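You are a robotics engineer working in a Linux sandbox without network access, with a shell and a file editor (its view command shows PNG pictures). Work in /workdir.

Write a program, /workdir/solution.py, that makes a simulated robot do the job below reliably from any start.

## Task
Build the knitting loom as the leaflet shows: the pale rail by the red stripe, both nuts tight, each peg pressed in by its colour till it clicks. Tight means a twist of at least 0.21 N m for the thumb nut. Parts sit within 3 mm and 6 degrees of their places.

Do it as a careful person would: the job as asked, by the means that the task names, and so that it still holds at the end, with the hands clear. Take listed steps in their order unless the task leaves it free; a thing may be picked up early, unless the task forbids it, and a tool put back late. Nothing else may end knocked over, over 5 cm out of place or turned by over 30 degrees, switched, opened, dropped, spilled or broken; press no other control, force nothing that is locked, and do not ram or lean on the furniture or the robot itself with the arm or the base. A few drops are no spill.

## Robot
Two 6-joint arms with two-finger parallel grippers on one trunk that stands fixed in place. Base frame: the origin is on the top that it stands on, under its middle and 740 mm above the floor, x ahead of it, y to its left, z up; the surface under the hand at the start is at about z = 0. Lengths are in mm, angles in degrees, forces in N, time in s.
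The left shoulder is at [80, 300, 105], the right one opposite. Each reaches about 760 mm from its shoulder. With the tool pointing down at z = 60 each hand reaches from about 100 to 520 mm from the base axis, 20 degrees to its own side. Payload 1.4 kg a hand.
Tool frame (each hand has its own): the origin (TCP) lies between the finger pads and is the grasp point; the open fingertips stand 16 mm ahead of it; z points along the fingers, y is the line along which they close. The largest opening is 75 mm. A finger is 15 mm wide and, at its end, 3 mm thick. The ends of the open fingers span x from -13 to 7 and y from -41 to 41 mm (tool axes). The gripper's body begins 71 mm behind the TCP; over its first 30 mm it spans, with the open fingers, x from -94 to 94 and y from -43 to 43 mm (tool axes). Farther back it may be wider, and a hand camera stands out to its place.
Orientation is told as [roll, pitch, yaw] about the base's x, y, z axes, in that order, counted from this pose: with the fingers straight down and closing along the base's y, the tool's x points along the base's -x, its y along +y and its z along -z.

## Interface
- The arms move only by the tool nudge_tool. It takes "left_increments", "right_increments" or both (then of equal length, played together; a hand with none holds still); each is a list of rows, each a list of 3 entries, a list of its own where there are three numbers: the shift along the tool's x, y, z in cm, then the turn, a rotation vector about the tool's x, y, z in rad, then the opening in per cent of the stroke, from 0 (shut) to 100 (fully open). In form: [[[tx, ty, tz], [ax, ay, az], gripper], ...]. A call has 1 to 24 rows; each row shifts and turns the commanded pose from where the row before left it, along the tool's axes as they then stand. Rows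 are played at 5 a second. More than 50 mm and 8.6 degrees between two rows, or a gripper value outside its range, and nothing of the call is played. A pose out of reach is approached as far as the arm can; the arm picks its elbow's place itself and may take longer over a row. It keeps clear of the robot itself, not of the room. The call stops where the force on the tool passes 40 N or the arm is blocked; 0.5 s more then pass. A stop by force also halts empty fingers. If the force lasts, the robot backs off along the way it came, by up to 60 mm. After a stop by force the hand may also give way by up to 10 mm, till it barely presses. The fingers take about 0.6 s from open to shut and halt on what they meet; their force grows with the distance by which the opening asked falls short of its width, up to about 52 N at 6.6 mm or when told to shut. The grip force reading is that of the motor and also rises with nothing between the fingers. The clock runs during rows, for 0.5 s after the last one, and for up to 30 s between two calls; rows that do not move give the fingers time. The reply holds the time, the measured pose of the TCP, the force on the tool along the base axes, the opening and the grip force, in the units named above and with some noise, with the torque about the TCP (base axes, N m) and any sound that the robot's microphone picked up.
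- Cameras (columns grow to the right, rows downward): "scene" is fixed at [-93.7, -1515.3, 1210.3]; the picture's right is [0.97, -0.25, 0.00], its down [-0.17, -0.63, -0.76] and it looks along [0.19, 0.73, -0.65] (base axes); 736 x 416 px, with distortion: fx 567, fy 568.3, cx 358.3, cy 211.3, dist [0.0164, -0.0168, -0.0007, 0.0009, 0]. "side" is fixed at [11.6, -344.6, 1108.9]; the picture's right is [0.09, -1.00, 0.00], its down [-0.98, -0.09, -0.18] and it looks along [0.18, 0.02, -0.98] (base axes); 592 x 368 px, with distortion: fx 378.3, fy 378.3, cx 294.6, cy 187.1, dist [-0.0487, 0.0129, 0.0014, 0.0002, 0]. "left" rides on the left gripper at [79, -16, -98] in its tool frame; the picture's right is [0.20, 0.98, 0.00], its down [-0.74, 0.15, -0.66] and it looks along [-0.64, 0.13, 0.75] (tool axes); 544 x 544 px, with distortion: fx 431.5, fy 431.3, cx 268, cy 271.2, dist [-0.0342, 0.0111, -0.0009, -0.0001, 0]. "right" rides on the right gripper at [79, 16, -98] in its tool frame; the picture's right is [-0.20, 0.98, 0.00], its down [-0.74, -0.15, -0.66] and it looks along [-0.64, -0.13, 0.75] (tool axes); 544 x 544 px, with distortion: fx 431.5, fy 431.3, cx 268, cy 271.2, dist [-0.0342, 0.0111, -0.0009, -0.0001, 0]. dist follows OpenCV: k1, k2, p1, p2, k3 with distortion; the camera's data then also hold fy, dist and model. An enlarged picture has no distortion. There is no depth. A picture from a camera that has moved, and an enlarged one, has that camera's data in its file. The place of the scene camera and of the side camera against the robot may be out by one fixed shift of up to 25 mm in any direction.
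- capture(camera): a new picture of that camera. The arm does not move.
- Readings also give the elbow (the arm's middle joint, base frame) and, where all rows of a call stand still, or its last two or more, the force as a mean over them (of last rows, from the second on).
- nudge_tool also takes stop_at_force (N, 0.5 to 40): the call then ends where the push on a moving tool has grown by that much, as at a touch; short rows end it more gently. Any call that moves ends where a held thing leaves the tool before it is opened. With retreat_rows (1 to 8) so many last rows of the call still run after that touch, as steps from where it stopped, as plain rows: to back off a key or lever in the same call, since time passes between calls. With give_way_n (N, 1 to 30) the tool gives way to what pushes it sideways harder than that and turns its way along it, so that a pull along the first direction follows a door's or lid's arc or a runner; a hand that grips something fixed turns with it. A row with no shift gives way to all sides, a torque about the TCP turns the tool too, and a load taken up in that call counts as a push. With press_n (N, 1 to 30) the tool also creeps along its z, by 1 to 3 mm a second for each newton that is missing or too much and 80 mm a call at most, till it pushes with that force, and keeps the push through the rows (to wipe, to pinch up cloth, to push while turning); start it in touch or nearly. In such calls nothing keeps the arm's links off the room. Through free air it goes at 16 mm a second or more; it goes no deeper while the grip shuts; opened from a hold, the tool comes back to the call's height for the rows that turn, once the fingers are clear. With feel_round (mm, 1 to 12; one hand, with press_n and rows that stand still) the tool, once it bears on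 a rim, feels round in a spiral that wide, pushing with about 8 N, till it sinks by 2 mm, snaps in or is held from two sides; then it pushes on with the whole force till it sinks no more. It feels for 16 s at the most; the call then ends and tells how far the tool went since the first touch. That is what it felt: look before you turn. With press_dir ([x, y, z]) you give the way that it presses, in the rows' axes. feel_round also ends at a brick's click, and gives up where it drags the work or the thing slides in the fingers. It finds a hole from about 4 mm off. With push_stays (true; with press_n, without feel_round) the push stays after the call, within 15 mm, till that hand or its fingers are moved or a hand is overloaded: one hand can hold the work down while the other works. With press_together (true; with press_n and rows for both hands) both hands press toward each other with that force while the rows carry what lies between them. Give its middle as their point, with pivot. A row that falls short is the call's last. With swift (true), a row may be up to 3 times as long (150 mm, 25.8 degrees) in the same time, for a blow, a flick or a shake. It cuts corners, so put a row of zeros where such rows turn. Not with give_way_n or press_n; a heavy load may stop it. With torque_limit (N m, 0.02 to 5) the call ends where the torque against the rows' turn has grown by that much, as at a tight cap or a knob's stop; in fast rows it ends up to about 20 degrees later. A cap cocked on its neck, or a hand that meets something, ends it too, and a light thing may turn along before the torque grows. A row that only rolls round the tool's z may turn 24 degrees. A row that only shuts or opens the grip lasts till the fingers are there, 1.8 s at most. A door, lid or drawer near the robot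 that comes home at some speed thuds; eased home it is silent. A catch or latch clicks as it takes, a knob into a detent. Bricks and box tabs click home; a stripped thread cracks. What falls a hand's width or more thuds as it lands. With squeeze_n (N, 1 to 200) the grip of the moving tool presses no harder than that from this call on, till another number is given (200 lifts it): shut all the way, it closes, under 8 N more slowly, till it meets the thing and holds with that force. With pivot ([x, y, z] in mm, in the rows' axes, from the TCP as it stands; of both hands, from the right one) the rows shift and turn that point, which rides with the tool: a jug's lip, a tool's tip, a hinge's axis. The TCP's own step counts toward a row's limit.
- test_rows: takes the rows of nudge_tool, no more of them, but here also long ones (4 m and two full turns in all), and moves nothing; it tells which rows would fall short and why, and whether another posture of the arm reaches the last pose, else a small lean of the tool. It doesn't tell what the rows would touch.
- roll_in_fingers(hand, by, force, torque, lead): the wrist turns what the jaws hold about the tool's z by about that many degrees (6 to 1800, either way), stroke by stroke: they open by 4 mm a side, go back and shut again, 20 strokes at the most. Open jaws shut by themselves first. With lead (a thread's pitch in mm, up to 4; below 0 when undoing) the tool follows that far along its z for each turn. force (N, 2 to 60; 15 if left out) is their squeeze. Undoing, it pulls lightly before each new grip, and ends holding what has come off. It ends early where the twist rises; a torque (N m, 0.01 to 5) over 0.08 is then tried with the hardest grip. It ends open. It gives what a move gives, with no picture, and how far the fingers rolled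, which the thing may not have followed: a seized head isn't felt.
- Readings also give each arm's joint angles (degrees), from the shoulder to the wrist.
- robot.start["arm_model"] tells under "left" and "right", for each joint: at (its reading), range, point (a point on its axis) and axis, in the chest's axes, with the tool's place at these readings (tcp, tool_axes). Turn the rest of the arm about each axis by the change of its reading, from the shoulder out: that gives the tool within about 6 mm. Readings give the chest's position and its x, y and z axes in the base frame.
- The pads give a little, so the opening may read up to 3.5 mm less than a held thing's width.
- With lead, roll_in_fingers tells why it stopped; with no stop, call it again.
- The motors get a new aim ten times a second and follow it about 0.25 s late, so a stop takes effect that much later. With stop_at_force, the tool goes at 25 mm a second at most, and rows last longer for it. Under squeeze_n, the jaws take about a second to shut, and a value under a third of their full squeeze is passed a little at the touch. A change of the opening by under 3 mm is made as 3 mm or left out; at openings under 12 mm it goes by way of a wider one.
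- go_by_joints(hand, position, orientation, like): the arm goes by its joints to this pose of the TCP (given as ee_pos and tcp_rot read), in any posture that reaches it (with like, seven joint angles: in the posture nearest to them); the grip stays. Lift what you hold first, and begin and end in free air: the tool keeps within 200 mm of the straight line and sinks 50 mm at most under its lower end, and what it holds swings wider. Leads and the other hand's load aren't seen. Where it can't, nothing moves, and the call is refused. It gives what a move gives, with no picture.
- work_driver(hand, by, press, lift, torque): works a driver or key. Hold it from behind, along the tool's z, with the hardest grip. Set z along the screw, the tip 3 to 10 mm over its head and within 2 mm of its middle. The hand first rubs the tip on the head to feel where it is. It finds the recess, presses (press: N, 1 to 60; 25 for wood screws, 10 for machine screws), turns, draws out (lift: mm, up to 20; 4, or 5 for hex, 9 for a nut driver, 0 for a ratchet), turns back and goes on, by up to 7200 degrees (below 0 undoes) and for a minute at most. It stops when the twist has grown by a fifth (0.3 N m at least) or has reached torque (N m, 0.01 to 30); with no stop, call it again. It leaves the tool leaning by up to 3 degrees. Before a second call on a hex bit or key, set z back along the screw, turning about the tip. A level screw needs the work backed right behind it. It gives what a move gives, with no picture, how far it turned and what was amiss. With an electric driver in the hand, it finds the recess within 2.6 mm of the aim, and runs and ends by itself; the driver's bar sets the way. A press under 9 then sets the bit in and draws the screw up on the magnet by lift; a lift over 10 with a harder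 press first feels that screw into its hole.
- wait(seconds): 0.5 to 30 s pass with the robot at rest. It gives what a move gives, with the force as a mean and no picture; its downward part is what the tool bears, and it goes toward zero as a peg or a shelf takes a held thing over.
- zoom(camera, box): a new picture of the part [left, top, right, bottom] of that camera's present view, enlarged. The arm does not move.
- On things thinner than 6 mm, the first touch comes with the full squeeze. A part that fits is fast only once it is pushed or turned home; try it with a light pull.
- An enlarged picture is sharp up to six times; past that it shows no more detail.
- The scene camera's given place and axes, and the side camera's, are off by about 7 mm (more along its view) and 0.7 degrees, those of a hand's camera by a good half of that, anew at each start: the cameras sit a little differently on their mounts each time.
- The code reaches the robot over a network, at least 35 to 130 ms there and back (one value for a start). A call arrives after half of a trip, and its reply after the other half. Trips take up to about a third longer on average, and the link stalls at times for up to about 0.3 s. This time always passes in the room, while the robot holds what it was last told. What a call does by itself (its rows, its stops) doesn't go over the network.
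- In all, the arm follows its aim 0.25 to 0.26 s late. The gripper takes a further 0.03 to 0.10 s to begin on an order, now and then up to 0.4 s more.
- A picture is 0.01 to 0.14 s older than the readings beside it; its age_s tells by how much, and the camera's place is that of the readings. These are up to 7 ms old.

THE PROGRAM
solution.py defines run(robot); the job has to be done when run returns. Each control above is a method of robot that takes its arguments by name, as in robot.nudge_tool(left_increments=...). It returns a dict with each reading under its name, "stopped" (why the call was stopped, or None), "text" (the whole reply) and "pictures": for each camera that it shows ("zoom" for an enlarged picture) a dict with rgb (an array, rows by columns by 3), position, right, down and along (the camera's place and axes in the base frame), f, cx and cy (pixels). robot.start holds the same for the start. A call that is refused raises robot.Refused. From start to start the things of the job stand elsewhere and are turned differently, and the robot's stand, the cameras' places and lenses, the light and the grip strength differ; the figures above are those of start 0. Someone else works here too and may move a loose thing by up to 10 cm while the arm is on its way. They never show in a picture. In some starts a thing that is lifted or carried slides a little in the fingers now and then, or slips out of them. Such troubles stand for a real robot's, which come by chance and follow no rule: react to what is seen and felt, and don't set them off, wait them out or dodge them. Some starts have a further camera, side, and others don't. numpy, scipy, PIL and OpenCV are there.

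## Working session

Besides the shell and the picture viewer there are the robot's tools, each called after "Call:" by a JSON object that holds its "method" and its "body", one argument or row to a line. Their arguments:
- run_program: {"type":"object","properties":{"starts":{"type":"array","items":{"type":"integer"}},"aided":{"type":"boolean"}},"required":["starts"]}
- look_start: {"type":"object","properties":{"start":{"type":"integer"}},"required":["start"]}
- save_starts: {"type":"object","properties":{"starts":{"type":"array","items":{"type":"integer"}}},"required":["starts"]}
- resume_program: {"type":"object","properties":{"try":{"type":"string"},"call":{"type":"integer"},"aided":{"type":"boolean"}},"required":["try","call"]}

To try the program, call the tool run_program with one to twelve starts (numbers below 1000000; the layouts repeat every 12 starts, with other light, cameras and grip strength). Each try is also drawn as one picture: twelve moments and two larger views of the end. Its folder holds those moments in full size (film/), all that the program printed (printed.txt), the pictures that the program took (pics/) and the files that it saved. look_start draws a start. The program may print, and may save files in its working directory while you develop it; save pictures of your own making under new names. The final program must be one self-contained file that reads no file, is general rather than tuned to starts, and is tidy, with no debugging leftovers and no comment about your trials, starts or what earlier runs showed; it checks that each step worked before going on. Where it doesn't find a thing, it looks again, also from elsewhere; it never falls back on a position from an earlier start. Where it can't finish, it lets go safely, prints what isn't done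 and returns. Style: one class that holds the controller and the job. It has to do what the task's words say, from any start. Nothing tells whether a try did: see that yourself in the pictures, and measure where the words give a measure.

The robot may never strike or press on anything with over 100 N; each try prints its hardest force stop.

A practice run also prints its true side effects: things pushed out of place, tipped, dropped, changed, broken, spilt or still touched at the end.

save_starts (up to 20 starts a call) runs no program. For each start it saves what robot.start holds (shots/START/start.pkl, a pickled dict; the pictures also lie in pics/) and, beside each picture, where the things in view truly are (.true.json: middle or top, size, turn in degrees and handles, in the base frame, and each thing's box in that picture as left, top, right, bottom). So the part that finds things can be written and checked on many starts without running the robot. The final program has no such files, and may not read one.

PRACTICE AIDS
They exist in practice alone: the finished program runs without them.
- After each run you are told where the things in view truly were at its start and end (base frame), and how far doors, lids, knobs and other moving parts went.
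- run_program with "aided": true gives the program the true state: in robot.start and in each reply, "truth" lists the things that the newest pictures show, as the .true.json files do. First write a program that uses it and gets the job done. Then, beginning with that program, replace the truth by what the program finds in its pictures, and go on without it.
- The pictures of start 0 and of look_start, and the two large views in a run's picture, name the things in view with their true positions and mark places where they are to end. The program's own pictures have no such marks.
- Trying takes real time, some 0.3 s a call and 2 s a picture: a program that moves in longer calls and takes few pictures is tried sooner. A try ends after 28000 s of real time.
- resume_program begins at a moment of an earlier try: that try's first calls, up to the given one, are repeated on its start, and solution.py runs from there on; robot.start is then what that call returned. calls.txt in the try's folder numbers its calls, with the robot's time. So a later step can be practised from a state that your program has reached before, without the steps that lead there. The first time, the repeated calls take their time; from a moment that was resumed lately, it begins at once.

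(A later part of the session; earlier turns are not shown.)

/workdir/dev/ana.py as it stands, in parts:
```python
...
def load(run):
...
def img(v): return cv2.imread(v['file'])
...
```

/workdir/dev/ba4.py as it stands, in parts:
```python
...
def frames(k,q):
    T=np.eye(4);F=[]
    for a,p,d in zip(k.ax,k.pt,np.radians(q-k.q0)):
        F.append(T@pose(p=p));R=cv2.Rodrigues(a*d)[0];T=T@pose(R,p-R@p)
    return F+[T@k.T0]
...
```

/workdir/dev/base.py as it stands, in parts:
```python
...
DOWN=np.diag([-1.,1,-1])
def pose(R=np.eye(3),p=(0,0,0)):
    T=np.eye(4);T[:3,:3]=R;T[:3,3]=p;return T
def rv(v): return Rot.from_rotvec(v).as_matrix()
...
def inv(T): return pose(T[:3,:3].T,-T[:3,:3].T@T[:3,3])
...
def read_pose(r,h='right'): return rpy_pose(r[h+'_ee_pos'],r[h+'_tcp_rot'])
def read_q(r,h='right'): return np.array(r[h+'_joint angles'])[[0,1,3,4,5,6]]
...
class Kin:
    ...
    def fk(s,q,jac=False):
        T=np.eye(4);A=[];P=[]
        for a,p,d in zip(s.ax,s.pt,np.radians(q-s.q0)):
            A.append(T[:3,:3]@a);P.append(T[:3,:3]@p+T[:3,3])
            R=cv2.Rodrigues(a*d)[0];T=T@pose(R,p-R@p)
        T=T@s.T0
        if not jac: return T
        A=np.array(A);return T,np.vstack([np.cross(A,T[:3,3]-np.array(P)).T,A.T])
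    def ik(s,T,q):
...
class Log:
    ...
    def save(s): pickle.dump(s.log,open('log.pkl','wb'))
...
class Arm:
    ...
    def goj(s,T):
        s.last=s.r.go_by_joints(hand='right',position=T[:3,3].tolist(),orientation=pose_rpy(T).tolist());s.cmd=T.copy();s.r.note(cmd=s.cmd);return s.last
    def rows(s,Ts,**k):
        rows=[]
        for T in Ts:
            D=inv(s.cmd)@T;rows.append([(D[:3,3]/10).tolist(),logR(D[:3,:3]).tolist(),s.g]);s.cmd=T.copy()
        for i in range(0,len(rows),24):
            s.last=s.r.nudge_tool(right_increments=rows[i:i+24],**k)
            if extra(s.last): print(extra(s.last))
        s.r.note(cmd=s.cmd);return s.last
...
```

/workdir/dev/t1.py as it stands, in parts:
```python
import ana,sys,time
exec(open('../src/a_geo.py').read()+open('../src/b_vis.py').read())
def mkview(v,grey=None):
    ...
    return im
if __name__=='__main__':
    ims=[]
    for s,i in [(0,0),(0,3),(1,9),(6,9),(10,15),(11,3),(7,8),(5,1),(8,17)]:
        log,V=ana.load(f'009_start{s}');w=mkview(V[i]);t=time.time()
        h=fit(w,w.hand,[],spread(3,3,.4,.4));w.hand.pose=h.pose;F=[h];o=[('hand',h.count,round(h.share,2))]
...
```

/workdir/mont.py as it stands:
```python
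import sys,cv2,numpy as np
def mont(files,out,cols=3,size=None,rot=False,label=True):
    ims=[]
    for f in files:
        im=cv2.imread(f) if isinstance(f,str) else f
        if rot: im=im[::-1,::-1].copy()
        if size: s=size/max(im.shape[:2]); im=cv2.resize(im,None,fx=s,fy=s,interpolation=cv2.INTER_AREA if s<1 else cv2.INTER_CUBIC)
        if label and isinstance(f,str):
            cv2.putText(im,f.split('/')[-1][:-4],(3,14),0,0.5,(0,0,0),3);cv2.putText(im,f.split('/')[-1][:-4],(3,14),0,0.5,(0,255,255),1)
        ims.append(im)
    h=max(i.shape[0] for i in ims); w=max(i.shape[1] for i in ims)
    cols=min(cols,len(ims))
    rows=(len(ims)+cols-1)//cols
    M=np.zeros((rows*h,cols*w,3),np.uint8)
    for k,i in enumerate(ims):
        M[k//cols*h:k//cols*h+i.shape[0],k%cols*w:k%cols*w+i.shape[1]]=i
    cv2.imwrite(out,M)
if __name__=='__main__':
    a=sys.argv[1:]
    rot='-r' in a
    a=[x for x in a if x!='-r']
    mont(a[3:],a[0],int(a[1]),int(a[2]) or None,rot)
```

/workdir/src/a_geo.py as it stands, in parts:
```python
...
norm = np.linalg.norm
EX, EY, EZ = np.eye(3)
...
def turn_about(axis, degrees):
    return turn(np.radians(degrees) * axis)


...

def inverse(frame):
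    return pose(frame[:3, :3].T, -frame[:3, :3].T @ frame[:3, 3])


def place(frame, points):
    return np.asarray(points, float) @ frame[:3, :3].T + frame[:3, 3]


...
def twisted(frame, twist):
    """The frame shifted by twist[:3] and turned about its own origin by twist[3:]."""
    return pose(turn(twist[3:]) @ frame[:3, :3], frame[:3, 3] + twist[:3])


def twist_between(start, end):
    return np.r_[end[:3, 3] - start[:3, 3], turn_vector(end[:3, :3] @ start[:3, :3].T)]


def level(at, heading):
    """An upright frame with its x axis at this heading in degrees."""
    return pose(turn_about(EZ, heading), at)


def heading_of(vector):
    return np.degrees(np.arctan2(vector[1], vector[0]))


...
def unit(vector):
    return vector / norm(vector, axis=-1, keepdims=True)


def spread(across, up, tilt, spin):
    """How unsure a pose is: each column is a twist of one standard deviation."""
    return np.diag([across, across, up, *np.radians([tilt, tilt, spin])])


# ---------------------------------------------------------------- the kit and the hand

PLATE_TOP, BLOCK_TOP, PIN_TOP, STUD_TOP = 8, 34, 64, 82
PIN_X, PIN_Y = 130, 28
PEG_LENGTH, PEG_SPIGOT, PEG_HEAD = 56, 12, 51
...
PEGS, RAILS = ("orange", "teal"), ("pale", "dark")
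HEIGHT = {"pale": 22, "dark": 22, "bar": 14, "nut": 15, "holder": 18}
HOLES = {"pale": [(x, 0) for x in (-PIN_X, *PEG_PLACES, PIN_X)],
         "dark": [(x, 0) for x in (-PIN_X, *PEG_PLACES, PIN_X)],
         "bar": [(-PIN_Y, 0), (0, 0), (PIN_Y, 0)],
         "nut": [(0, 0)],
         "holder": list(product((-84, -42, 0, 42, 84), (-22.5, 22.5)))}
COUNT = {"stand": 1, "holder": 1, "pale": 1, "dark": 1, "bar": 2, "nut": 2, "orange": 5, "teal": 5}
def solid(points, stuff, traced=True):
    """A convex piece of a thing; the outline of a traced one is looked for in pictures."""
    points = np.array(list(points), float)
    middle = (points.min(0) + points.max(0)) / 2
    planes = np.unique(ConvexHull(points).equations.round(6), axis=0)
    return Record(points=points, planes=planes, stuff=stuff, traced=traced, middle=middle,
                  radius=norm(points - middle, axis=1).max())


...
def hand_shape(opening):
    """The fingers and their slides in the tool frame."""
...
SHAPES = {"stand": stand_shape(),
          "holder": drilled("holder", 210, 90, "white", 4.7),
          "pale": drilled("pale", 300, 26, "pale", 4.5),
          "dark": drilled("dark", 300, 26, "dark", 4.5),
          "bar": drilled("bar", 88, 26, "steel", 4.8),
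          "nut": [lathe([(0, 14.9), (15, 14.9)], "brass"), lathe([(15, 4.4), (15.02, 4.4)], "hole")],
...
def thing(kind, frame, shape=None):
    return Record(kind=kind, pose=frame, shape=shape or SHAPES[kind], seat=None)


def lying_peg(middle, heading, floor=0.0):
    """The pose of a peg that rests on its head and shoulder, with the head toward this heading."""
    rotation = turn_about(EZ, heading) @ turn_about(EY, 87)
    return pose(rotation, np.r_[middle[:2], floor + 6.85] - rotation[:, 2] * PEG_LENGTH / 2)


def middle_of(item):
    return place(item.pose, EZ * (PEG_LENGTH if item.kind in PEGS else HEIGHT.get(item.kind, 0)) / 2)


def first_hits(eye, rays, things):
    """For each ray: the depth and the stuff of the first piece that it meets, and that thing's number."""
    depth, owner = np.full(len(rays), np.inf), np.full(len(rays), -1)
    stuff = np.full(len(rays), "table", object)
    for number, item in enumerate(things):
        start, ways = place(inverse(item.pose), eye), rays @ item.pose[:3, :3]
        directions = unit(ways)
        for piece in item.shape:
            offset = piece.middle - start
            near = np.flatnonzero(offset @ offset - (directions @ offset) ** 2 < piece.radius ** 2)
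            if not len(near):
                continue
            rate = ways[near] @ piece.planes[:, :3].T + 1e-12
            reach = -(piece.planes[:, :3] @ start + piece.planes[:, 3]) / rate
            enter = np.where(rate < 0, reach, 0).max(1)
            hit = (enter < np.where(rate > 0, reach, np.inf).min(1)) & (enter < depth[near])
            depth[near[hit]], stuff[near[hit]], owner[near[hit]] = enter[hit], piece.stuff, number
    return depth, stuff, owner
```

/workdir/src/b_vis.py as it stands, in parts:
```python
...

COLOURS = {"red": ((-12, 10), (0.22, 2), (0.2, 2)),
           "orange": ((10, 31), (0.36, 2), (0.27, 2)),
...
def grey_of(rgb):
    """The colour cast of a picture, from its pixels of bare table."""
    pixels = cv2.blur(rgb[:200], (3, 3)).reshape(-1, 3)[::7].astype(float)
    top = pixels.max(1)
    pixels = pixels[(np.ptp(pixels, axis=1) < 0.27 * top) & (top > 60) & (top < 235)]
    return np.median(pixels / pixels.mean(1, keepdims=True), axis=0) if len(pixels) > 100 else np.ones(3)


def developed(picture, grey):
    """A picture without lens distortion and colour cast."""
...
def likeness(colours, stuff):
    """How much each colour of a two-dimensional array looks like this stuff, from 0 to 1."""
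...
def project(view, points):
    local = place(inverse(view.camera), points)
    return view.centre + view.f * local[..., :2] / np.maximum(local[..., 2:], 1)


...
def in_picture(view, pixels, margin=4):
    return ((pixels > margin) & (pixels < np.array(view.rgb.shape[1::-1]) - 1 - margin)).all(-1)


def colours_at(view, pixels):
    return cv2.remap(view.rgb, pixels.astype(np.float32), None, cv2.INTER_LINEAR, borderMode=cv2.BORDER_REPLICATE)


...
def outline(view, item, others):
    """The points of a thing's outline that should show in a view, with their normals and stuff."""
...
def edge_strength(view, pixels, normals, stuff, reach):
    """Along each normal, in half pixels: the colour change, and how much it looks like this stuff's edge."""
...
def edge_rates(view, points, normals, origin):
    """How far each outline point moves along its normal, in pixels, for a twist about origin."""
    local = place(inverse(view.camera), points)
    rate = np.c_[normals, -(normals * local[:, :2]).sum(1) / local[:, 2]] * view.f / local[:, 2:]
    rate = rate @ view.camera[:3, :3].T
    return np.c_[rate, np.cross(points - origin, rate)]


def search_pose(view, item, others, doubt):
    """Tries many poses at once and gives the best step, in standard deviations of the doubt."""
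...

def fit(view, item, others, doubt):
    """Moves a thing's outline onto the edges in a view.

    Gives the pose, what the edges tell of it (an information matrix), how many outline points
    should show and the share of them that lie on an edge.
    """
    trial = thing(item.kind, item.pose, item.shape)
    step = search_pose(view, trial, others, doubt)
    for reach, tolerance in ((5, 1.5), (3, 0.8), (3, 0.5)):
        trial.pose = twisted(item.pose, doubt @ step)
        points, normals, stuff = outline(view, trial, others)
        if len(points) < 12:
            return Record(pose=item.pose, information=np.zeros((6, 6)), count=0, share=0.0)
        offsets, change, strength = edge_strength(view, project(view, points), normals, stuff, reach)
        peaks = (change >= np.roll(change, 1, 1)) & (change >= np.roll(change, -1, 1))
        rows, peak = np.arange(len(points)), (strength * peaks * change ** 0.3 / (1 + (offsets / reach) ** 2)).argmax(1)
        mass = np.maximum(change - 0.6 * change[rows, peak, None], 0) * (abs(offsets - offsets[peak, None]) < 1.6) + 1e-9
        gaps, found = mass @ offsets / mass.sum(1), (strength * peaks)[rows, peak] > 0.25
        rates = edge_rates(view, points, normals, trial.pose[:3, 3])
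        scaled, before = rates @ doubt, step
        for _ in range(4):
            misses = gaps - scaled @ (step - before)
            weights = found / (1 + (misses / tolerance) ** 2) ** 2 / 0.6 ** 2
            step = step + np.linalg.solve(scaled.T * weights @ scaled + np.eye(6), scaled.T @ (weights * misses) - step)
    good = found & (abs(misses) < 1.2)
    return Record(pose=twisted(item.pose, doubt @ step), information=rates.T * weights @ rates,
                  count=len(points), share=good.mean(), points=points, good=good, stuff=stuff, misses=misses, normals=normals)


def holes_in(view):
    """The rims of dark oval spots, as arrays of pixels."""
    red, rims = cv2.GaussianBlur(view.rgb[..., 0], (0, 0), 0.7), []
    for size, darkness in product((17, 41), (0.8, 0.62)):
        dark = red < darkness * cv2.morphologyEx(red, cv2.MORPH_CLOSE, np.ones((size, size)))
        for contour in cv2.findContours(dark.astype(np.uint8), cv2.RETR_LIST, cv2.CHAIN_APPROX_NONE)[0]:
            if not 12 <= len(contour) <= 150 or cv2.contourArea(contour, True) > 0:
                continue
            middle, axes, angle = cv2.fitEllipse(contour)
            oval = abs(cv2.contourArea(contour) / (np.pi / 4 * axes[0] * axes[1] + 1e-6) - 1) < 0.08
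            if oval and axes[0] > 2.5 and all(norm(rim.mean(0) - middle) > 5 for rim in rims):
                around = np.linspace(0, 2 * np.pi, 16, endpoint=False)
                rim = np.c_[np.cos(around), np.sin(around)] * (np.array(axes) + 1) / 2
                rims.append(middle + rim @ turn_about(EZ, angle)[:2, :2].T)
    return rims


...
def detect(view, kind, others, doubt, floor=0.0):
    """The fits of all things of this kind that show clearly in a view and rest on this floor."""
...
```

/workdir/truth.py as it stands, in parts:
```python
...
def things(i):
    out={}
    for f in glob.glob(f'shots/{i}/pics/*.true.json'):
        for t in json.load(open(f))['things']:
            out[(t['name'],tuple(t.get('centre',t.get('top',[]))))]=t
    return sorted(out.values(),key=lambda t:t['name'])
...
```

```bash
cd /workdir && cat > dev/e6.py <<'E'
def run(robot):
    robot=Log(robot)
    try: main(robot)
    finally: robot.save()
def polar(az,r,z,tilt=0,roll=0,side=0):
    Rz=rv([0,0,np.radians(az)])
    return pose(Rz@rv([0,-np.radians(tilt),0])@rv([np.radians(side),0,0])@rv([0,0,np.radians(roll)])@DOWN,np.array([60,-300,0])+Rz@[r,0,z])
def main(robot):
    a=Arm(robot);k=a.k;rng=np.random.default_rng(1)
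    a.goj(polar(0,260,160,5));q=read_q(a.last);B=np.array([.3,.3,.3,.45,.5,.5]);out=[]
    def err(T,q):
        P=read_pose(a.last);return np.r_[k.ik(P,q)[0]-q,(P-T)[:3,3]]
    for i in range(20):
        T=polar(rng.uniform(-20,30),rng.uniform(200,280),rng.uniform(125,150),5,rng.uniform(-30,30));q1=k.ik(T,q)[0]
        n=int(max(2,np.ceil(np.abs(q1-q).sum()/8)))
        a.rows([k.fk(q+(q1-q)*t) for t in np.arange(1,n+1)/n]);d=q1-q;q=q1;E=[err(T,q)]
        m=i%4;c=np.zeros(6)
        W=[np.linspace(2.5,0.5,8)*(-1)**np.arange(8),np.linspace(4,1,12)*(-1)**np.arange(12),np.repeat(np.linspace(2,0.8,6)*(-1)**np.arange(6),2),np.linspace(2.6,.8,18)*(-1)**np.arange(18)][m]
        for j in range(3):
            a.rows([k.fk(q+c+B*w*[1,-1,1,-1,1,1]) for w in np.r_[W,0]]);E.append(err(T,q));c-=E[-1][:6]*(1 if j==0 else .5)
        out.append((m,q,d,np.array(E)))
    pickle.dump(out,open('out.pkl','wb'))
E
cat dev/base.py dev/e6.py > solution.py
```

```text
(no output)
```

Call:
{"method": "run_program", "body": {
  "starts": [3,7],
  "aided": true
}}

```text
start 3: the program ran to its end; ended at 239 s after 81 calls; force stops 0; side effects: none; picture: runs/010_start3/film.png
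truly, at the start (base frame, mm): knitting loom stand middle [265.0, -253.0, 41.0], turned -89.0 degrees; pale rail middle [379.0, -322.0, 11.0], turned -92.0 degrees; dark rail middle [468.0, -142.0, 11.0], turned -95.0 degrees; clamp bar middle [401.0, -12.0, 7.0], turned 176.0 degrees; clamp bar middle [140.0, -76.0, 7.0], turned 57.0 degrees; orange loom peg middle [165.0, -389.0, 7.0], turned 78.0 degrees; teal loom peg middle [288.0, -508.0, 34.0], turned 90.0 degrees; orange loom peg middle [70.0, -432.0, 7.0], turned -34.0 degrees; teal loom peg middle [385.0, -538.0, 7.0], turned 30.0 degrees; orange loom peg middle [133.0, -735.0, 7.0], turned -95.0 degrees; teal loom peg middle [152.0, -530.0, 7.0], turned 131.0 degrees; orange loom peg middle [288.0, -466.0, 34.0], turned 90.0 degrees; teal loom peg middle [431.0, -602.0, 7.0], turned 127.0 degrees; orange loom peg middle [288.0, -550.0, 34.0], turned 90.0 degrees; teal loom peg middle [243.0, -592.0, 34.0], turned 90.0 degrees; thumb nut middle [244.0, 74.0, 8.0], turned 126.0 degrees
truly, at the end (base frame, mm): knitting loom stand middle [265.0, -253.0, 41.0], turned -89.0 degrees; pale rail middle [379.0, -322.0, 11.0], turned -92.0 degrees; dark rail middle [468.0, -142.0, 11.0], turned -95.0 degrees; clamp bar middle [401.0, -12.0, 7.0], turned 176.0 degrees; clamp bar middle [140.0, -76.0, 7.0], turned 57.0 degrees; orange loom peg middle [165.0, -389.0, 7.0], turned 78.0 degrees; teal loom peg middle [288.0, -508.0, 34.0], turned 90.0 degrees; orange loom peg middle [70.0, -432.0, 7.0], turned -34.0 degrees; teal loom peg middle [385.0, -538.0, 7.0], turned 30.0 degrees; orange loom peg middle [133.0, -735.0, 7.0], turned -95.0 degrees; teal loom peg middle [152.0, -530.0, 7.0], turned 131.0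 degrees; orange loom peg middle [288.0, -466.0, 34.0], turned 90.0 degrees; teal loom peg middle [431.0, -602.0, 7.0], turned 127.0 degrees; orange loom peg middle [288.0, -550.0, 34.0], turned 90.0 degrees; teal loom peg middle [243.0, -592.0, 34.0], turned 90.0 degrees; thumb nut middle [244.0, 74.0, 8.0], turned 126.0 degrees

start 7: the program ran to its end; ended at 241 s after 81 calls; force stops 0; side effects: none; picture: runs/010_start7/film.png
truly, at the start (base frame, mm): knitting loom stand middle [261.0, -265.0, 41.0], turned -87.0 degrees; pale rail middle [379.0, -235.0, 11.0], turned -90.0 degrees; dark rail middle [435.0, -232.0, 11.0], turned -86.0 degrees; clamp bar middle [429.0, -15.0, 7.0], turned 158.0 degrees; clamp bar middle [185.0, -42.0, 7.0], turned -75.0 degrees; orange loom peg middle [243.0, -466.0, 34.0], turned 90.0 degrees; teal loom peg middle [347.0, -523.0, 7.0], turned -46.0 degrees; orange loom peg middle [68.0, -472.0, 7.0], turned -87.0 degrees; teal loom peg middle [431.0, -510.0, 7.0], turned 172.0 degrees; orange loom peg middle [203.0, -707.0, 7.0], turned -130.0 degrees; teal loom peg middle [243.0, -550.0, 34.0], turned 90.0 degrees; orange loom peg middle [387.0, -453.0, 7.0], turned 169.0 degrees; teal loom peg middle [283.0, -726.0, 7.0], turned 93.0 degrees; orange loom peg middle [371.0, -607.0, 7.0], turned -67.0 degrees; teal loom peg middle [192.0, -558.0, 7.0], turned 83.0 degrees; thumb nut middle [270.0, 52.0, 8.0], turned -119.0 degrees
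truly, at the end (base frame, mm): knitting loom stand middle [261.0, -265.0, 41.0], turned -87.0 degrees; pale rail middle [379.0, -235.0, 11.0], turned -90.0 degrees; dark rail middle [435.0, -232.0, 11.0], turned -86.0 degrees; clamp bar middle [429.0, -15.0, 7.0], turned 158.0 degrees; clamp bar middle [185.0, -42.0, 7.0], turned -75.0 degrees; orange loom peg middle [243.0, -466.0, 34.0], turned 90.0 degrees; teal loom peg middle [347.0, -523.0, 7.0], turned -46.0 degrees; orange loom peg middle [68.0, -472.0, 7.0], turned -87.0 degrees; teal loom peg middle [431.0, -510.0, 7.0], turned 172.0 degrees; orange loom peg middle [203.0, -707.0, 7.0], turned -130.0 degrees; teal loom peg middle [243.0, -550.0, 34.0], turned 90.0 degrees; orange loom peg middle [387.0, -453.0, 7.0], turned 169.0 degrees; teal loom peg middle [283.0, -726.0, 7.0], turned 93.0 degrees; orange loom peg middle [371.0, -607.0, 7.0], turned -67.0 degrees; teal loom peg middle [192.0, -558.0, 7.0], turned 83.0 degrees; thumb nut middle [270.0, 52.0, 8.0], turned -119.0 degrees
```

```bash
cd /workdir && python3 - <<'E'
import pickle,numpy as np
np.set_printoptions(precision=2,suppress=True,linewidth=170)
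for s in (3,7):
    o=pickle.load(open(f'runs/010_start{s}/out.pkl','rb'))
    print('lag',np.mean([e[3][0,:6]*np.sign(e[2]) for e in o],0),np.std([e[3][0,:6]*np.sign(e[2]) for e in o],0))
    for m in range(4):
        E=np.array([e[3] for e in o if e[0]==m])
        print(m,'mean1',E[:,1].mean(0),'rms',np.sqrt((E[:,1]**2).mean(0)),np.sqrt((E[:,2:]**2).mean((0,1))))
E
```

```text
lag [-0.12 -0.25 -0.19 -0.34 -0.27 -0.86] [0.18 0.19 0.24 0.23 0.26 0.28]
0 mean1 [ 0.14  0.08 -0.13  0.12  0.05  0.08  0.01  0.56  0.26] rms [0.17 0.08 0.21 0.18 0.1  0.11 0.35 0.67 0.8 ] [0.05 0.08 0.14 0.12 0.07 0.1  0.43 0.28 0.36]
1 mean1 [ 0.08  0.07 -0.19  0.19 -0.01  0.06 -0.02  0.41  0.57] rms [0.11 0.11 0.25 0.22 0.07 0.14 0.53 0.64 1.  ] [0.1  0.13 0.17 0.08 0.08 0.1  0.7  0.24 0.33]
2 mean1 [ 0.06  0.17 -0.24  0.25  0.05  0.06 -0.06  0.1   0.39] rms [0.15 0.2  0.31 0.28 0.09 0.14 0.43 0.56 0.66] [0.12 0.11 0.14 0.06 0.11 0.17 0.58 0.63 0.5 ]
3 mean1 [ 0.17  0.14 -0.26  0.21  0.03  0.07  0.08  0.65  0.57] rms [0.22 0.17 0.31 0.27 0.09 0.14 0.53 0.96 0.79] [0.06 0.08 0.1  0.1  0.08 0.08 0.63 0.21 0.38]
lag [-0.09 -0.13 -0.17 -0.35 -0.28 -0.92] [0.19 0.18 0.23 0.24 0.24 0.38]
0 mean1 [-0.01  0.02  0.02  0.04  0.01  0.1  -0.31 -0.08 -0.16] rms [0.06 0.1  0.12 0.12 0.1  0.17 0.42 0.23 0.27] [0.1  0.05 0.11 0.15 0.09 0.07 0.6  0.45 0.33]
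1 mean1 [-0.05  0.04 -0.09  0.1  -0.09 -0.05 -0.08 -0.09  0.21] rms [0.11 0.13 0.15 0.16 0.13 0.15 0.45 0.64 0.51] [0.12 0.14 0.09 0.07 0.08 0.12 0.43 0.6  0.47]
2 mean1 [-0.01  0.06 -0.13  0.18 -0.1  -0.14 -0.24  0.06  0.37] rms [0.06 0.18 0.23 0.19 0.13 0.15 0.59 0.39 0.48] [0.15 0.1  0.2  0.13 0.12 0.12 0.43 0.52 0.57]
3 mean1 [ 0.03  0.1  -0.02  0.04 -0.03 -0.1  -0.1   0.11 -0.33] rms [0.1  0.13 0.09 0.12 0.1  0.18 0.65 0.45 0.41] [0.1  0.13 0.15 0.08 0.08 0.08 0.5  0.32 0.55]
```

```bash
cd /workdir && python3 - <<'E'
import re
a=open('src/a_geo.py').read()
a=a.replace('''

# ---------------------------------------------------------------- the kit and the hand
''','''

def both(rotation):
    """A rotation applied to the two halves of a twist."""
    return np.kron(np.eye(2), rotation)


def lever(offset):
    """Carries a twist over to a point at this offset."""
    result = np.eye(6)
    result[:3, 3:] = np.cross(offset, np.eye(3))
    return result


# ---------------------------------------------------------------- the arm

JOINTS = [0, 1, 3, 4, 5, 6]
STIFFNESS = np.radians([80, 80, 80, 10, 10, 10])  # N m a degree
STICTION = np.array([0.3, -0.3, 0.3, -0.45, 0.5, 0.6])  # degrees, signed so that a wiggle barely moves the tool
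MASSES = (1.2, 1.0, 0.45, 0.4, 0.6)  # kg, from the upper arm to the gripper


def arm_of(start):
    model = start["arm_model"]["right"]
    chest = pose(np.array(start["chest axes"]).T, start["chest position"])
    return Record(at=np.array(model["at"])[JOINTS], limits=np.array(model["range"])[JOINTS].T,
                  points=place(chest, model["point"])[JOINTS],
                  axes=unit(np.array(model["axis"])[JOINTS]) @ chest[:3, :3].T,
                  tool=chest @ frame_of(model["tool_axes"], model["tcp"]))


def posture(arm, joints):
    """The tool's pose, its twist for a degree of each joint, and the places and axes of the joints."""
    moved, points, axes = np.eye(4), np.zeros((6, 3)), np.zeros((6, 3))
    for number, (point, axis, angle) in enumerate(zip(arm.points, arm.axes, joints - arm.at)):
        points[number], axes[number], rotation = place(moved, point), moved[:3, :3] @ axis, turn_about(axis, angle)
        moved = moved @ pose(rotation, point - rotation @ point)
    tool = moved @ arm.tool
    return Record(tool=tool, points=points, axes=axes,
                  rates=np.radians(np.c_[np.cross(axes, tool[:3, 3] - points), axes].T))


def weight_on_joints(state):
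    """The torque of the arm's own weight about each joint, in N m."""
    middles = [*(state.points[1:4] + state.points[2:5]) / 2, state.points[5], place(state.tool, (-44, 0, -90))]
    return np.array([sum(np.cross(middles[link] - state.points[joint], -0.0098 * MASSES[link] * EZ)
                         for link in range(max(joint - 1, 0), 5)) @ state.axes[joint] for joint in range(6)])


def joints_at(arm, tool, near=None):
    """The joint angles for a tool pose, whatever their limits, or None where the arm is too short."""
    joints = np.array([heading_of(tool[:3, 3] - arm.points[0]), 20, 85, 65, 90, 0]) if near is None else near
    scale = np.repeat([1, 200], 3)
    for _ in range(25):
        state = posture(arm, joints)
        miss, rates = scale * twist_between(state.tool, tool), scale[:, None] * state.rates
        if norm(miss) < 0.01:
            return joints
        step = np.linalg.solve(rates.T @ rates + 0.005 * np.eye(6), rates.T @ miss)
        joints = joints + step * min(1, 35 / abs(step).max())
    return None


# ---------------------------------------------------------------- the kit and the hand
''')
a=a.replace('''def inverse(frame):''','''def frame_of(axes, at):
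    return pose(Rotation.from_matrix(np.array(axes).T).as_matrix(), at)


def inverse(frame):''')
a=a.replace("shape=shape or SHAPES[kind], seat=None)","shape=SHAPES[kind] if shape is None else shape)")
open('src/a_geo.py','w').write(a)
b=open('src/b_vis.py').read()
i=b.index('def fit(');j=b.index('def holes_in')
b=b[:i]+'''def fit(view, item, others, doubt):
    """Moves a thing's outline onto the edges in a view; blur may swell the whole outline a little.

    Gives the pose, what the edges tell about it (an information matrix and their pull), how many
    outline points should show and the share of them that lie on an edge.
    """
    trial = thing(item.kind, item.pose, item.shape)
    step = np.r_[search_pose(view, trial, others, doubt), 0]
    for reach, tolerance in ((5, 1.5), (3, 0.8), (3, 0.6)):
        trial.pose = twisted(item.pose, doubt @ step[:6])
        points, normals, stuff = outline(view, trial, others)
        if len(points) < 12:
            return Record(pose=item.pose, count=0, share=0.0)
        offsets, change, strength = edge_strength(view, project(view, points), normals, stuff, reach)
        peaks = (change >= np.roll(change, 1, 1)) & (change >= np.roll(change, -1, 1))
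        rows, peak = np.arange(len(points)), (strength * peaks * change ** 0.3 / (1 + (offsets / reach) ** 2)).argmax(1)
        mass = np.maximum(change - 0.6 * change[rows, peak, None], 0) * (abs(offsets - offsets[peak, None]) < 1.6) + 1e-9
        gaps, found = mass @ offsets / mass.sum(1), (strength * peaks)[rows, peak] > 0.25
        rates = edge_rates(view, points, normals, trial.pose[:3, 3])
        scaled, before = np.c_[rates @ doubt, np.full(len(points), SWELL)], np.r_[step[:6], 0]
        for _ in range(4):
            misses = gaps - scaled @ (step - before)
            weights = found / (1 + (misses / tolerance) ** 2) ** 2 / (0.6 + len(points) / 300)
            step = step + np.linalg.solve(scaled.T * weights @ scaled + np.eye(7), scaled.T @ (weights * misses) - step)
    misses, shared = gaps - scaled @ (step - before), rates.T @ weights
    good = found & (abs(misses) < 1.2)
    return Record(pose=twisted(item.pose, doubt @ step[:6]), pull=rates.T @ (weights * misses),
                  information=rates.T * weights @ rates - np.outer(shared, shared) / (weights.sum() + SWELL ** -2),
                  points=points, good=good, stuff=stuff, misses=misses, normals=normals, swell=step[6] * SWELL, found=found,  # DEV
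                  count=len(points), share=good.mean())


'''+b[j:]
b=b.replace('''COLOURS = {''','''SWELL = 0.3  # pixels
COLOURS = {''',1)
open('src/b_vis.py','w').write(b)
E
cat > src/c_est.py <<'E'
# ---------------------------------------------------------------- the controller and the job

ON_TABLE = spread(30, 0.1, 0.05, 20)
IN_HOLE = spread(0.5, 0.3, 2, 0)
# For each joint, in degrees: its offset, its sag a N m, its play, and a rest that changes as the arm moves.
FLAWS = np.array([[0, 0, 0, 0, 0, 0], [0, 0.05, 0.05, 0.55, 0.55, 0.55], [0.1] * 6, [0] * 6])
FLAW_DOUBTS = np.array([[0.1, 1, 1.2, 2.5, 1.5, 2], [0, 0.1, 0.1, 0.3, 0.3, 0.3], [0.08] * 6,
                        [0.05, 0.05, 0.06, 0.1, 0.1, 0.12]])


class LoomBuilder:
    """Keeps one Kalman filter over the arm's errors and the poses of all things, and does the job by it."""

    def __init__(self, robot):
        self.robot, self.arm = robot, arm_of(robot.start)
        self.flaws, self.covariance = FLAWS.copy(), np.diag(FLAW_DOUBTS.ravel() ** 2)
        self.joints, self.slack = np.array(robot.start["right_joint angles"])[JOINTS], np.zeros(6)
        self.frames, self.things, self.held = [], [], None
        picture, tool = robot.start["pictures"]["right"], tool_of(robot.start)
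        self.grey = grey_of(picture["rgb"])
        self.table = Record(pose=np.eye(4))
        self.foot = self.follow(thing("foot", np.eye(4), []), self.table, spread(0, 5, 0.7, 0))
        self.wrist = Record(pose=tool)
        self.hand = self.follow(thing("hand", tool, []), self.wrist, spread(1.5, 1.5, 0.4, 0.4))
        mount = frame_of([picture["right"], picture["down"], picture["along"]], picture["position"])
        self.camera = self.follow(thing("camera", mount, []), self.hand, spread(3, 3, 0.5, 0.5))
        self.read(robot.start)
        self.aim, self.opening = self.joints, 75

    # ------------------------------------------------------------ where everything is

    def follow(self, item, parent, doubt):
        """Takes a thing into the filter."""
        size = len(self.covariance)
        item.slot, self.covariance = slice(size, size + 6), np.pad(self.covariance, (0, 6))
        item.seat, item.missed = None, 0
        self.frames.append(item)
        self.tie(item, parent, item.pose, doubt)
        return item

    def tie(self, item, parent, frame, doubt):
        """The thing is now at this pose and rides on parent."""
        item.parent, item.pose, item.local = parent, frame, inverse(parent.pose) @ frame
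        self.covariance[item.slot] = self.covariance[:, item.slot] = 0
        self.loosen(item, doubt)

    def loosen(self, item, doubt):
        """Allows for the thing having moved by this much."""
        own = both(item.parent.pose[:3, :3].T) @ doubt
        self.covariance[item.slot, item.slot] += own @ own.T

    def causes(self, joints):
        """What each of the flaws is multiplied by in this posture."""
        weight = weight_on_joints(posture(self.arm, joints))
        loaded = np.tanh(weight / 0.1)
        return np.array([np.ones(6), weight, loaded + (1 - abs(loaded)) * self.slack, np.ones(6)])

    def refresh(self):
        causes = self.causes(self.joints)
        state = posture(self.arm, self.joints + (self.flaws * causes).sum(0))
        self.wrist.pose, self.wrist.rates = self.foot.local @ state.tool, np.tile(state.rates, 4) * causes.ravel()
        for item in self.frames * 3:
            item.pose = item.parent.pose @ item.local

    def rates(self, item):
        """The thing's twist for a change of each number in the filter."""
        if item is self.table:
            return np.zeros((6, len(self.covariance)))
        parent = self.foot if item is self.wrist else item.parent
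        rates = lever(item.pose[:3, 3] - parent.pose[:3, 3]) @ self.rates(parent)
        if item is self.wrist:
            rates[:, :FLAWS.size] = item.rates
        else:
            rates[:, item.slot] = both(parent.pose[:3, :3])
        return rates

    def rates_in_view(self, item):
        return self.rates(item) - lever(item.pose[:3, 3] - self.camera.pose[:3, 3]) @ self.rates(self.camera)

    def doubt_in_view(self, item):
        rates = self.rates_in_view(item)
        return 1.5 * np.linalg.cholesky(rates @ self.covariance @ rates.T + spread(0.3, 0.3, 0.1, 0.1) ** 2)

    def learn(self, item, sighting):
        """Corrects the filter by the fit of one thing."""
        rates, sight = self.rates_in_view(item), np.r_[item.pose[:3, 3] - self.camera.pose[:3, 3], 0, 0, 0]
        shared = self.covariance @ rates.T
        unsure = rates @ shared + spread(0.1, 0.1, 0.04, 0.03) ** 2 + 0.001 ** 2 * np.outer(sight, sight)
        gain = shared @ np.linalg.inv(np.eye(6) + sighting.information @ unsure)
        change = gain @ (sighting.pull + sighting.information @ twist_between(item.pose, sighting.pose))
        self.covariance -= gain @ sighting.information @ shared.T
        self.covariance = (self.covariance + self.covariance.T) / 2
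        self.flaws += change[:FLAWS.size].reshape(FLAWS.shape)
        for frame in self.frames:
            frame.local = twisted(frame.local, change[frame.slot])
        self.refresh()

    def read(self, reply):
        """Takes in the readings of a reply."""
        joints = joints_at(self.arm, tool_of(reply), np.array(reply["right_joint angles"])[JOINTS])
        kept, rest = np.exp(-norm(joints - self.joints) / 40), slice(FLAWS.size - 6, FLAWS.size)
        self.flaws[-1] *= kept
        self.covariance[rest] *= kept
        self.covariance[:, rest] *= kept
        self.covariance[rest, rest] += (1 - kept ** 2) * np.diag(FLAW_DOUBTS[-1] ** 2)
        self.reply, self.joints, self.width = reply, joints, reply["right_width"]
        self.hand.shape = hand_shape(self.width)
        self.refresh()

    def all_of(self, *kinds):
        return [item for item in self.things if item.kind in kinds]

    def besides(self, *items):
        return [other for other in [self.hand, *self.things] if all(other is not item for item in items)]

    # ------------------------------------------------------------ looking

    def track(self, view, item):
        """Looks for a thing where it should be: True if it is there, False if not, None if hidden."""
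        view.camera = self.camera.pose
        sighting = fit(view, item, self.besides(item), self.doubt_in_view(item))
        self.trace(view, item, sighting)  # DEV
        if sighting.count >= 25 and sighting.share > 0.55:
            self.learn(item, sighting)
            item.missed = 0
            return True
        return False if sighting.count >= 50 and sighting.share < 0.4 else None

    def discover(self, view, kind):
        """Adds the things of this kind that lie in the view, or moves those there that are not where they were."""
        view.camera = self.camera.pose
        doubt = spread(3, 1, 0.5, 4) if self.all_of("stand") else spread(6, 6, 3, 3)
        sure = [item for item in self.things if item.seen or (item.seen is None and item.kind != kind)]
        for sighting in detect(view, kind, [self.hand, *sure], doubt):
            found = thing(kind, resting(kind, sighting.pose))
            if any(item.kind == kind and distance(item, found) < 12 for item in sure):
                continue
            strays = [item for item in self.all_of(kind) if not item.seen and item.parent is self.table]
            full = len(self.all_of(kind)) >= COUNT[kind]
            strays = [item for item in strays if distance(item, found) < (150 if full or item.missed else 20)]
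            if strays:
                self.forget(min(strays, key=lambda item: distance(item, found) - 100 * item.missed))
            elif full:
                continue
            self.things.append(self.follow(found, self.table, ON_TABLE))
            self.learn(found, sighting)
            found.seen = True
            self.trace(view, found, sighting, "new")  # DEV

    def forget(self, item):
        self.things = [other for other in self.things if other is not item and other.parent is not item]

    def discover_standing(self, view, parent):
        """Adds the pegs that stand in the holes of the holder or a rail."""
        for seat, colour in product(HOLES[parent.kind], PEGS):
            if any(item.parent is parent and item.seat == seat for item in self.things):
                continue
            view.camera = self.camera.pose
            peg = thing(colour, parent.pose @ pose(at=(*seat, HEIGHT[parent.kind] - PEG_SPIGOT)))
            pixels = project(view, place(peg.pose, np.outer([16, 30, 52], EZ)))
            if in_picture(view, pixels).all() and likeness(colours_at(view, pixels[None]), colour).mean() > 0.6:
                sighting = fit(view, peg, self.besides(), IN_HOLE + spread(0.5, 0.5, 0, 0))
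                if sighting.count >= 35 and sighting.share > 0.75:
                    self.things.append(self.follow(peg, parent, IN_HOLE))
                    peg.seat, peg.seen = seat, self.track(view, peg)

    def study(self, view, kinds=()):
        """Checks all known things against a view and searches it for more of these kinds."""
        for item in sorted(self.things, key=lambda item: -item.shape[0].radius):
            item.seen = self.track(view, item)
            item.missed += item.seen is False
        kinds = [kind for kind in COUNT if kind in kinds or any(item.missed for item in self.all_of(kind))]
        view.holes = holes_in(view) if kinds else []
        for kind in kinds:
            if kind in PEGS:
                for holder in self.all_of("holder"):
                    self.discover_standing(view, holder)
            if sum(bool(item.seen) for item in self.all_of(kind)) < COUNT[kind]:
                self.discover(view, kind)

    def trace(self, view, item, sighting, note=""):  # DEV
        view.__dict__.setdefault("fits", []).append((item.kind, sighting, view.camera.copy(), note))  # DEV
E
python3 - <<'E'
a=open('/workdir/src/a_geo.py').read()
a=a.replace('''def posture(arm''','''def tool_of(reply):
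    return pose(Rotation.from_euler("xyz", reply["right_tcp_rot"], degrees=True).as_matrix() @ DOWN,
                reply["right_ee_pos"])


def posture(arm''')
a=a.replace('''def first_hits(''','''def distance(one, other):
    return norm(middle_of(one) - middle_of(other))


def resting(kind, frame):
    """The nearest pose in which the thing lies on the table."""
    if kind in PEGS:
        return lying_peg(middle_of(thing(kind, frame)), heading_of(frame[:3, 2]))
    return level((*frame[:2, 3], 0), heading_of(frame[:3, 0]))


def first_hits(''')
open('/workdir/src/a_geo.py','w').write(a)
E
cat > dev/t2.py <<'E'
import os
os.environ['OMP_NUM_THREADS']='1';os.environ['OPENBLAS_NUM_THREADS']='1'
import ana,sys,time,pickle
exec(''.join(open(f'../src/{n}.py').read()+'\n\n' for n in('a_geo','b_vis','c_est')))
cv2.setNumThreads(1)
def draw(w):
    im=np.clip(w.rgb[...,::-1]*255,0,255).astype(np.uint8).copy();T=[]
    for k,f,C,note in getattr(w,'fits',[]):
        if f.count:
            w.camera=C;U=project(w,f.points)
            for u,g in zip(U,f.good): cv2.circle(im,(int(u[0]*8),int(u[1]*8)),7,((255,200,0) if note else (0,255,0)) if g else (255,0,255),-1,cv2.LINE_AA,3)
            T.append((f'{k[:2]}{f.count}/{f.share:.2f}',im.shape[0]-U.mean(0)))
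    im=im[::-1,::-1].copy()
    for t,u in T: cv2.putText(im,t,(int(u[0])-30,int(u[1])+22),0,.42,(0,0,0),3);cv2.putText(im,t,(int(u[0])-30,int(u[1])+22),0,.42,(0,255,255),1)
    return im
def survey(run,verbose=True):
    log,V=ana.load(run);st=log[0][2];st['pictures']['right']['rgb']=cv2.imread(f'../runs/{run}/pics/000_right.png')[...,::-1].copy()
    L=LoomBuilder(Record(start=st));W=[];t=time.time();q=L.joints;s=np.zeros(6)
    for v in V: v['rgb']=ana.img(v)[...,::-1].copy()
    L.grey=np.median([grey_of(v['rgb']) for v in V],0)
    for v in V:
        w=developed(v,L.grey);w.reply=v['r'];q1=ana.read_q(v['r']);s=np.clip(s-(q1-q)/.3,-1,1);q=q1;w.slack=s;W.append(w)
    L.read(W[0].reply);L.track(W[0],L.hand)
    for kinds in (['stand'],['holder','pale','dark','bar','nut'],PEGS):
        for w in W:
            w.fits=[];L.slack=w.slack;L.read(w.reply);L.study(w,kinds)
    return L,W,time.time()-t
if __name__=='__main__':
  for s in sys.argv[1:]:
    L,W,t=survey(f'009_start{s}')
    print(s,round(t),{k:len(L.all_of(k)) for k in COUNT if len(L.all_of(k))!=COUNT[k]},[(i.kind,i.missed) for i in L.things if i.missed],'low',[(n,k,f.count,round(float(f.share),2)) for n,w in enumerate(W) for k,f,_,_ in w.fits if f.count>40 and f.share<.6])
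    print('  ',L.flaws[:3].ravel(),twist_between(np.eye(4),L.foot.local)[2:5]*[1,57,57],twist_between(np.eye(4),L.hand.local)*[1,1,1,57,57,57])
    for n,w in enumerate(W): cv2.imwrite(f'../v/s{s}_{n:02d}.png',draw(w))
E
cd dev && python3 t2.py 0
```

```text
0 18 {} [] low [(8, 'nut', 52, 0.56)]
   [-0.    0.47 -0.53  5.38  1.39  0.41  0.   -0.    0.01  0.55  1.06  0.55  0.06  0.1   0.1   0.04 -0.06  0.  ] [-5.16  0.48 -0.88] [ 0.09  0.28 -0.11  0.22  0.04  0.02]
```

```bash
cd /workdir/dev && (python3 t2.py 1 26 3 4 5 > /tmp/o1 & python3 t2.py 6 7 8 9 10 11 > /tmp/o2; wait; cat /tmp/o1 /tmp/o2); cd ..; python3 mont.py v/a.png 4 0 v/s0_{00,02,04,06,10,12,17,19}.png
```

```text
1 20 {} [] low []
   [-0.    0.43 -0.54 -3.19  0.46 -0.19  0.    0.03  0.02  0.32  1.24  0.55  0.03  0.1   0.1   0.06 -0.11  0.01] [-0.94  0.1  -1.07] [-0.23  0.17  0.71  0.09  0.2  -0.13]
26 19 {} [] low [(1, 'nut', 44, 0.57), (22, 'nut', 76, 0.53)]
   [-0.01  0.39 -0.6   3.6   1.33 -2.22  0.    0.01  0.04  0.5   0.89  0.55  0.09  0.1   0.1   0.1  -0.04  0.03] [-4.85 -0.01 -0.81] [-0.17  0.06 -0.25  0.29  0.04 -0.15]
3 18 {'orange': 4} [] low [(9, 'holder', 115, 0.54)]
   [ 0.    0.21 -0.99 -1.22 -2.56  0.97  0.    0.04  0.08  0.32  1.2   0.55  0.04  0.1   0.1   0.12 -0.06  0.07] [-1.3  -0.02 -0.72] [ 0.23  0.14  0.41  0.29  0.12 -0.01]
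4 19 {} [] low [(1, 'nut', 54, 0.56), (2, 'bar', 114, 0.52), (3, 'nut', 56, 0.57)]
   [-0.02  0.39 -1.01 -2.32 -2.72 -3.65  0.   -0.01  0.07  0.28  1.15  0.55  0.06  0.1   0.1   0.06 -0.05  0.04] [-4.09 -0.43 -0.88] [ 0.42  0.07  0.59  0.1  -0.02 -0.28]
5 22 {} [] low [(1, 'nut', 46, 0.52), (3, 'nut', 58, 0.52), (4, 'nut', 54, 0.59), (4, 'nut', 60, 0.55), (5, 'nut', 68, 0.46), (6, 'bar', 91, 0.52), (6, 'nut', 50, 0.54), (7, 'bar', 106, 0.57), (7, 'nut', 64, 0.56), (20, 'bar', 86, 0.57), (20, 'nut', 50, 0.58)]
   [ 0.01  0.25 -0.47  1.06 -2.9   2.67  0.    0.04  0.06  0.39  1.08  0.55  0.02  0.1   0.1   0.1  -0.03  0.02] [-3.62 -0.19 -1.  ] [0.11 0.46 0.67 0.17 0.1  0.07]
6 21 {} [] low [(20, 'nut', 51, 0.45)]
   [-0.   -0.3  -0.05 -0.82  2.97  2.1   0.    0.02 -0.04  0.38  1.08  0.55  0.06  0.1   0.1   0.12  0.03  0.01] [-0.02  0.11 -0.32] [ 0.18  0.29  0.51  0.15 -0.01  0.07]
7 16 {} [] low []
   [-0.    0.48 -1.24 -2.79 -1.81 -0.11  0.    0.03  0.11  0.15  0.91  0.55  0.05  0.1   0.09  0.08 -0.03  0.06] [ 0.24  0.12 -0.76] [ 0.52  0.28 -0.07 -0.07 -0.15 -0.06]
8 20 {'orange': 4} [] low [(4, 'nut', 69, 0.59)]
   [ 0.    0.97 -1.15  4.55 -0.65  0.96  0.    0.01  0.05  0.44  1.12  0.55  0.09  0.11  0.09  0.12 -0.05  0.02] [-8.16 -0.16 -1.25] [ 0.46  0.54  0.34  0.05  0.12 -0.02]
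9 26 {} [] low []
   [-0.    0.56 -0.21  3.91  0.85  1.25  0.    0.01  0.03  0.45  1.2   0.55  0.07  0.1   0.1   0.09 -0.06  0.03] [-3.2   0.36 -1.08] [-0.    0.23  0.33  0.26  0.03 -0.01]
10 20 {} [] low [(18, 'orange', 55, 0.53)]
   [ 0.    0.87 -0.28  1.75  2.62  3.23  0.    0.02  0.03  0.33  1.22  0.55  0.09  0.11  0.1   0.11 -0.07  0.01] [-2.74  0.3  -1.48] [-0.09  0.22 -0.78  0.14 -0.09 -0.03]
11 22 {} [] low [(3, 'nut', 63, 0.57), (6, 'nut', 51, 0.59)]
   [ 0.    0.27 -0.19  0.95 -0.34  2.47  0.    0.04  0.04  0.45  1.27  0.55  0.06  0.1   0.1   0.09 -0.04  0.  ] [-2.38  0.11 -1.06] [-0.39  0.24 -0.08  0.26 -0.1  -0.05]
```

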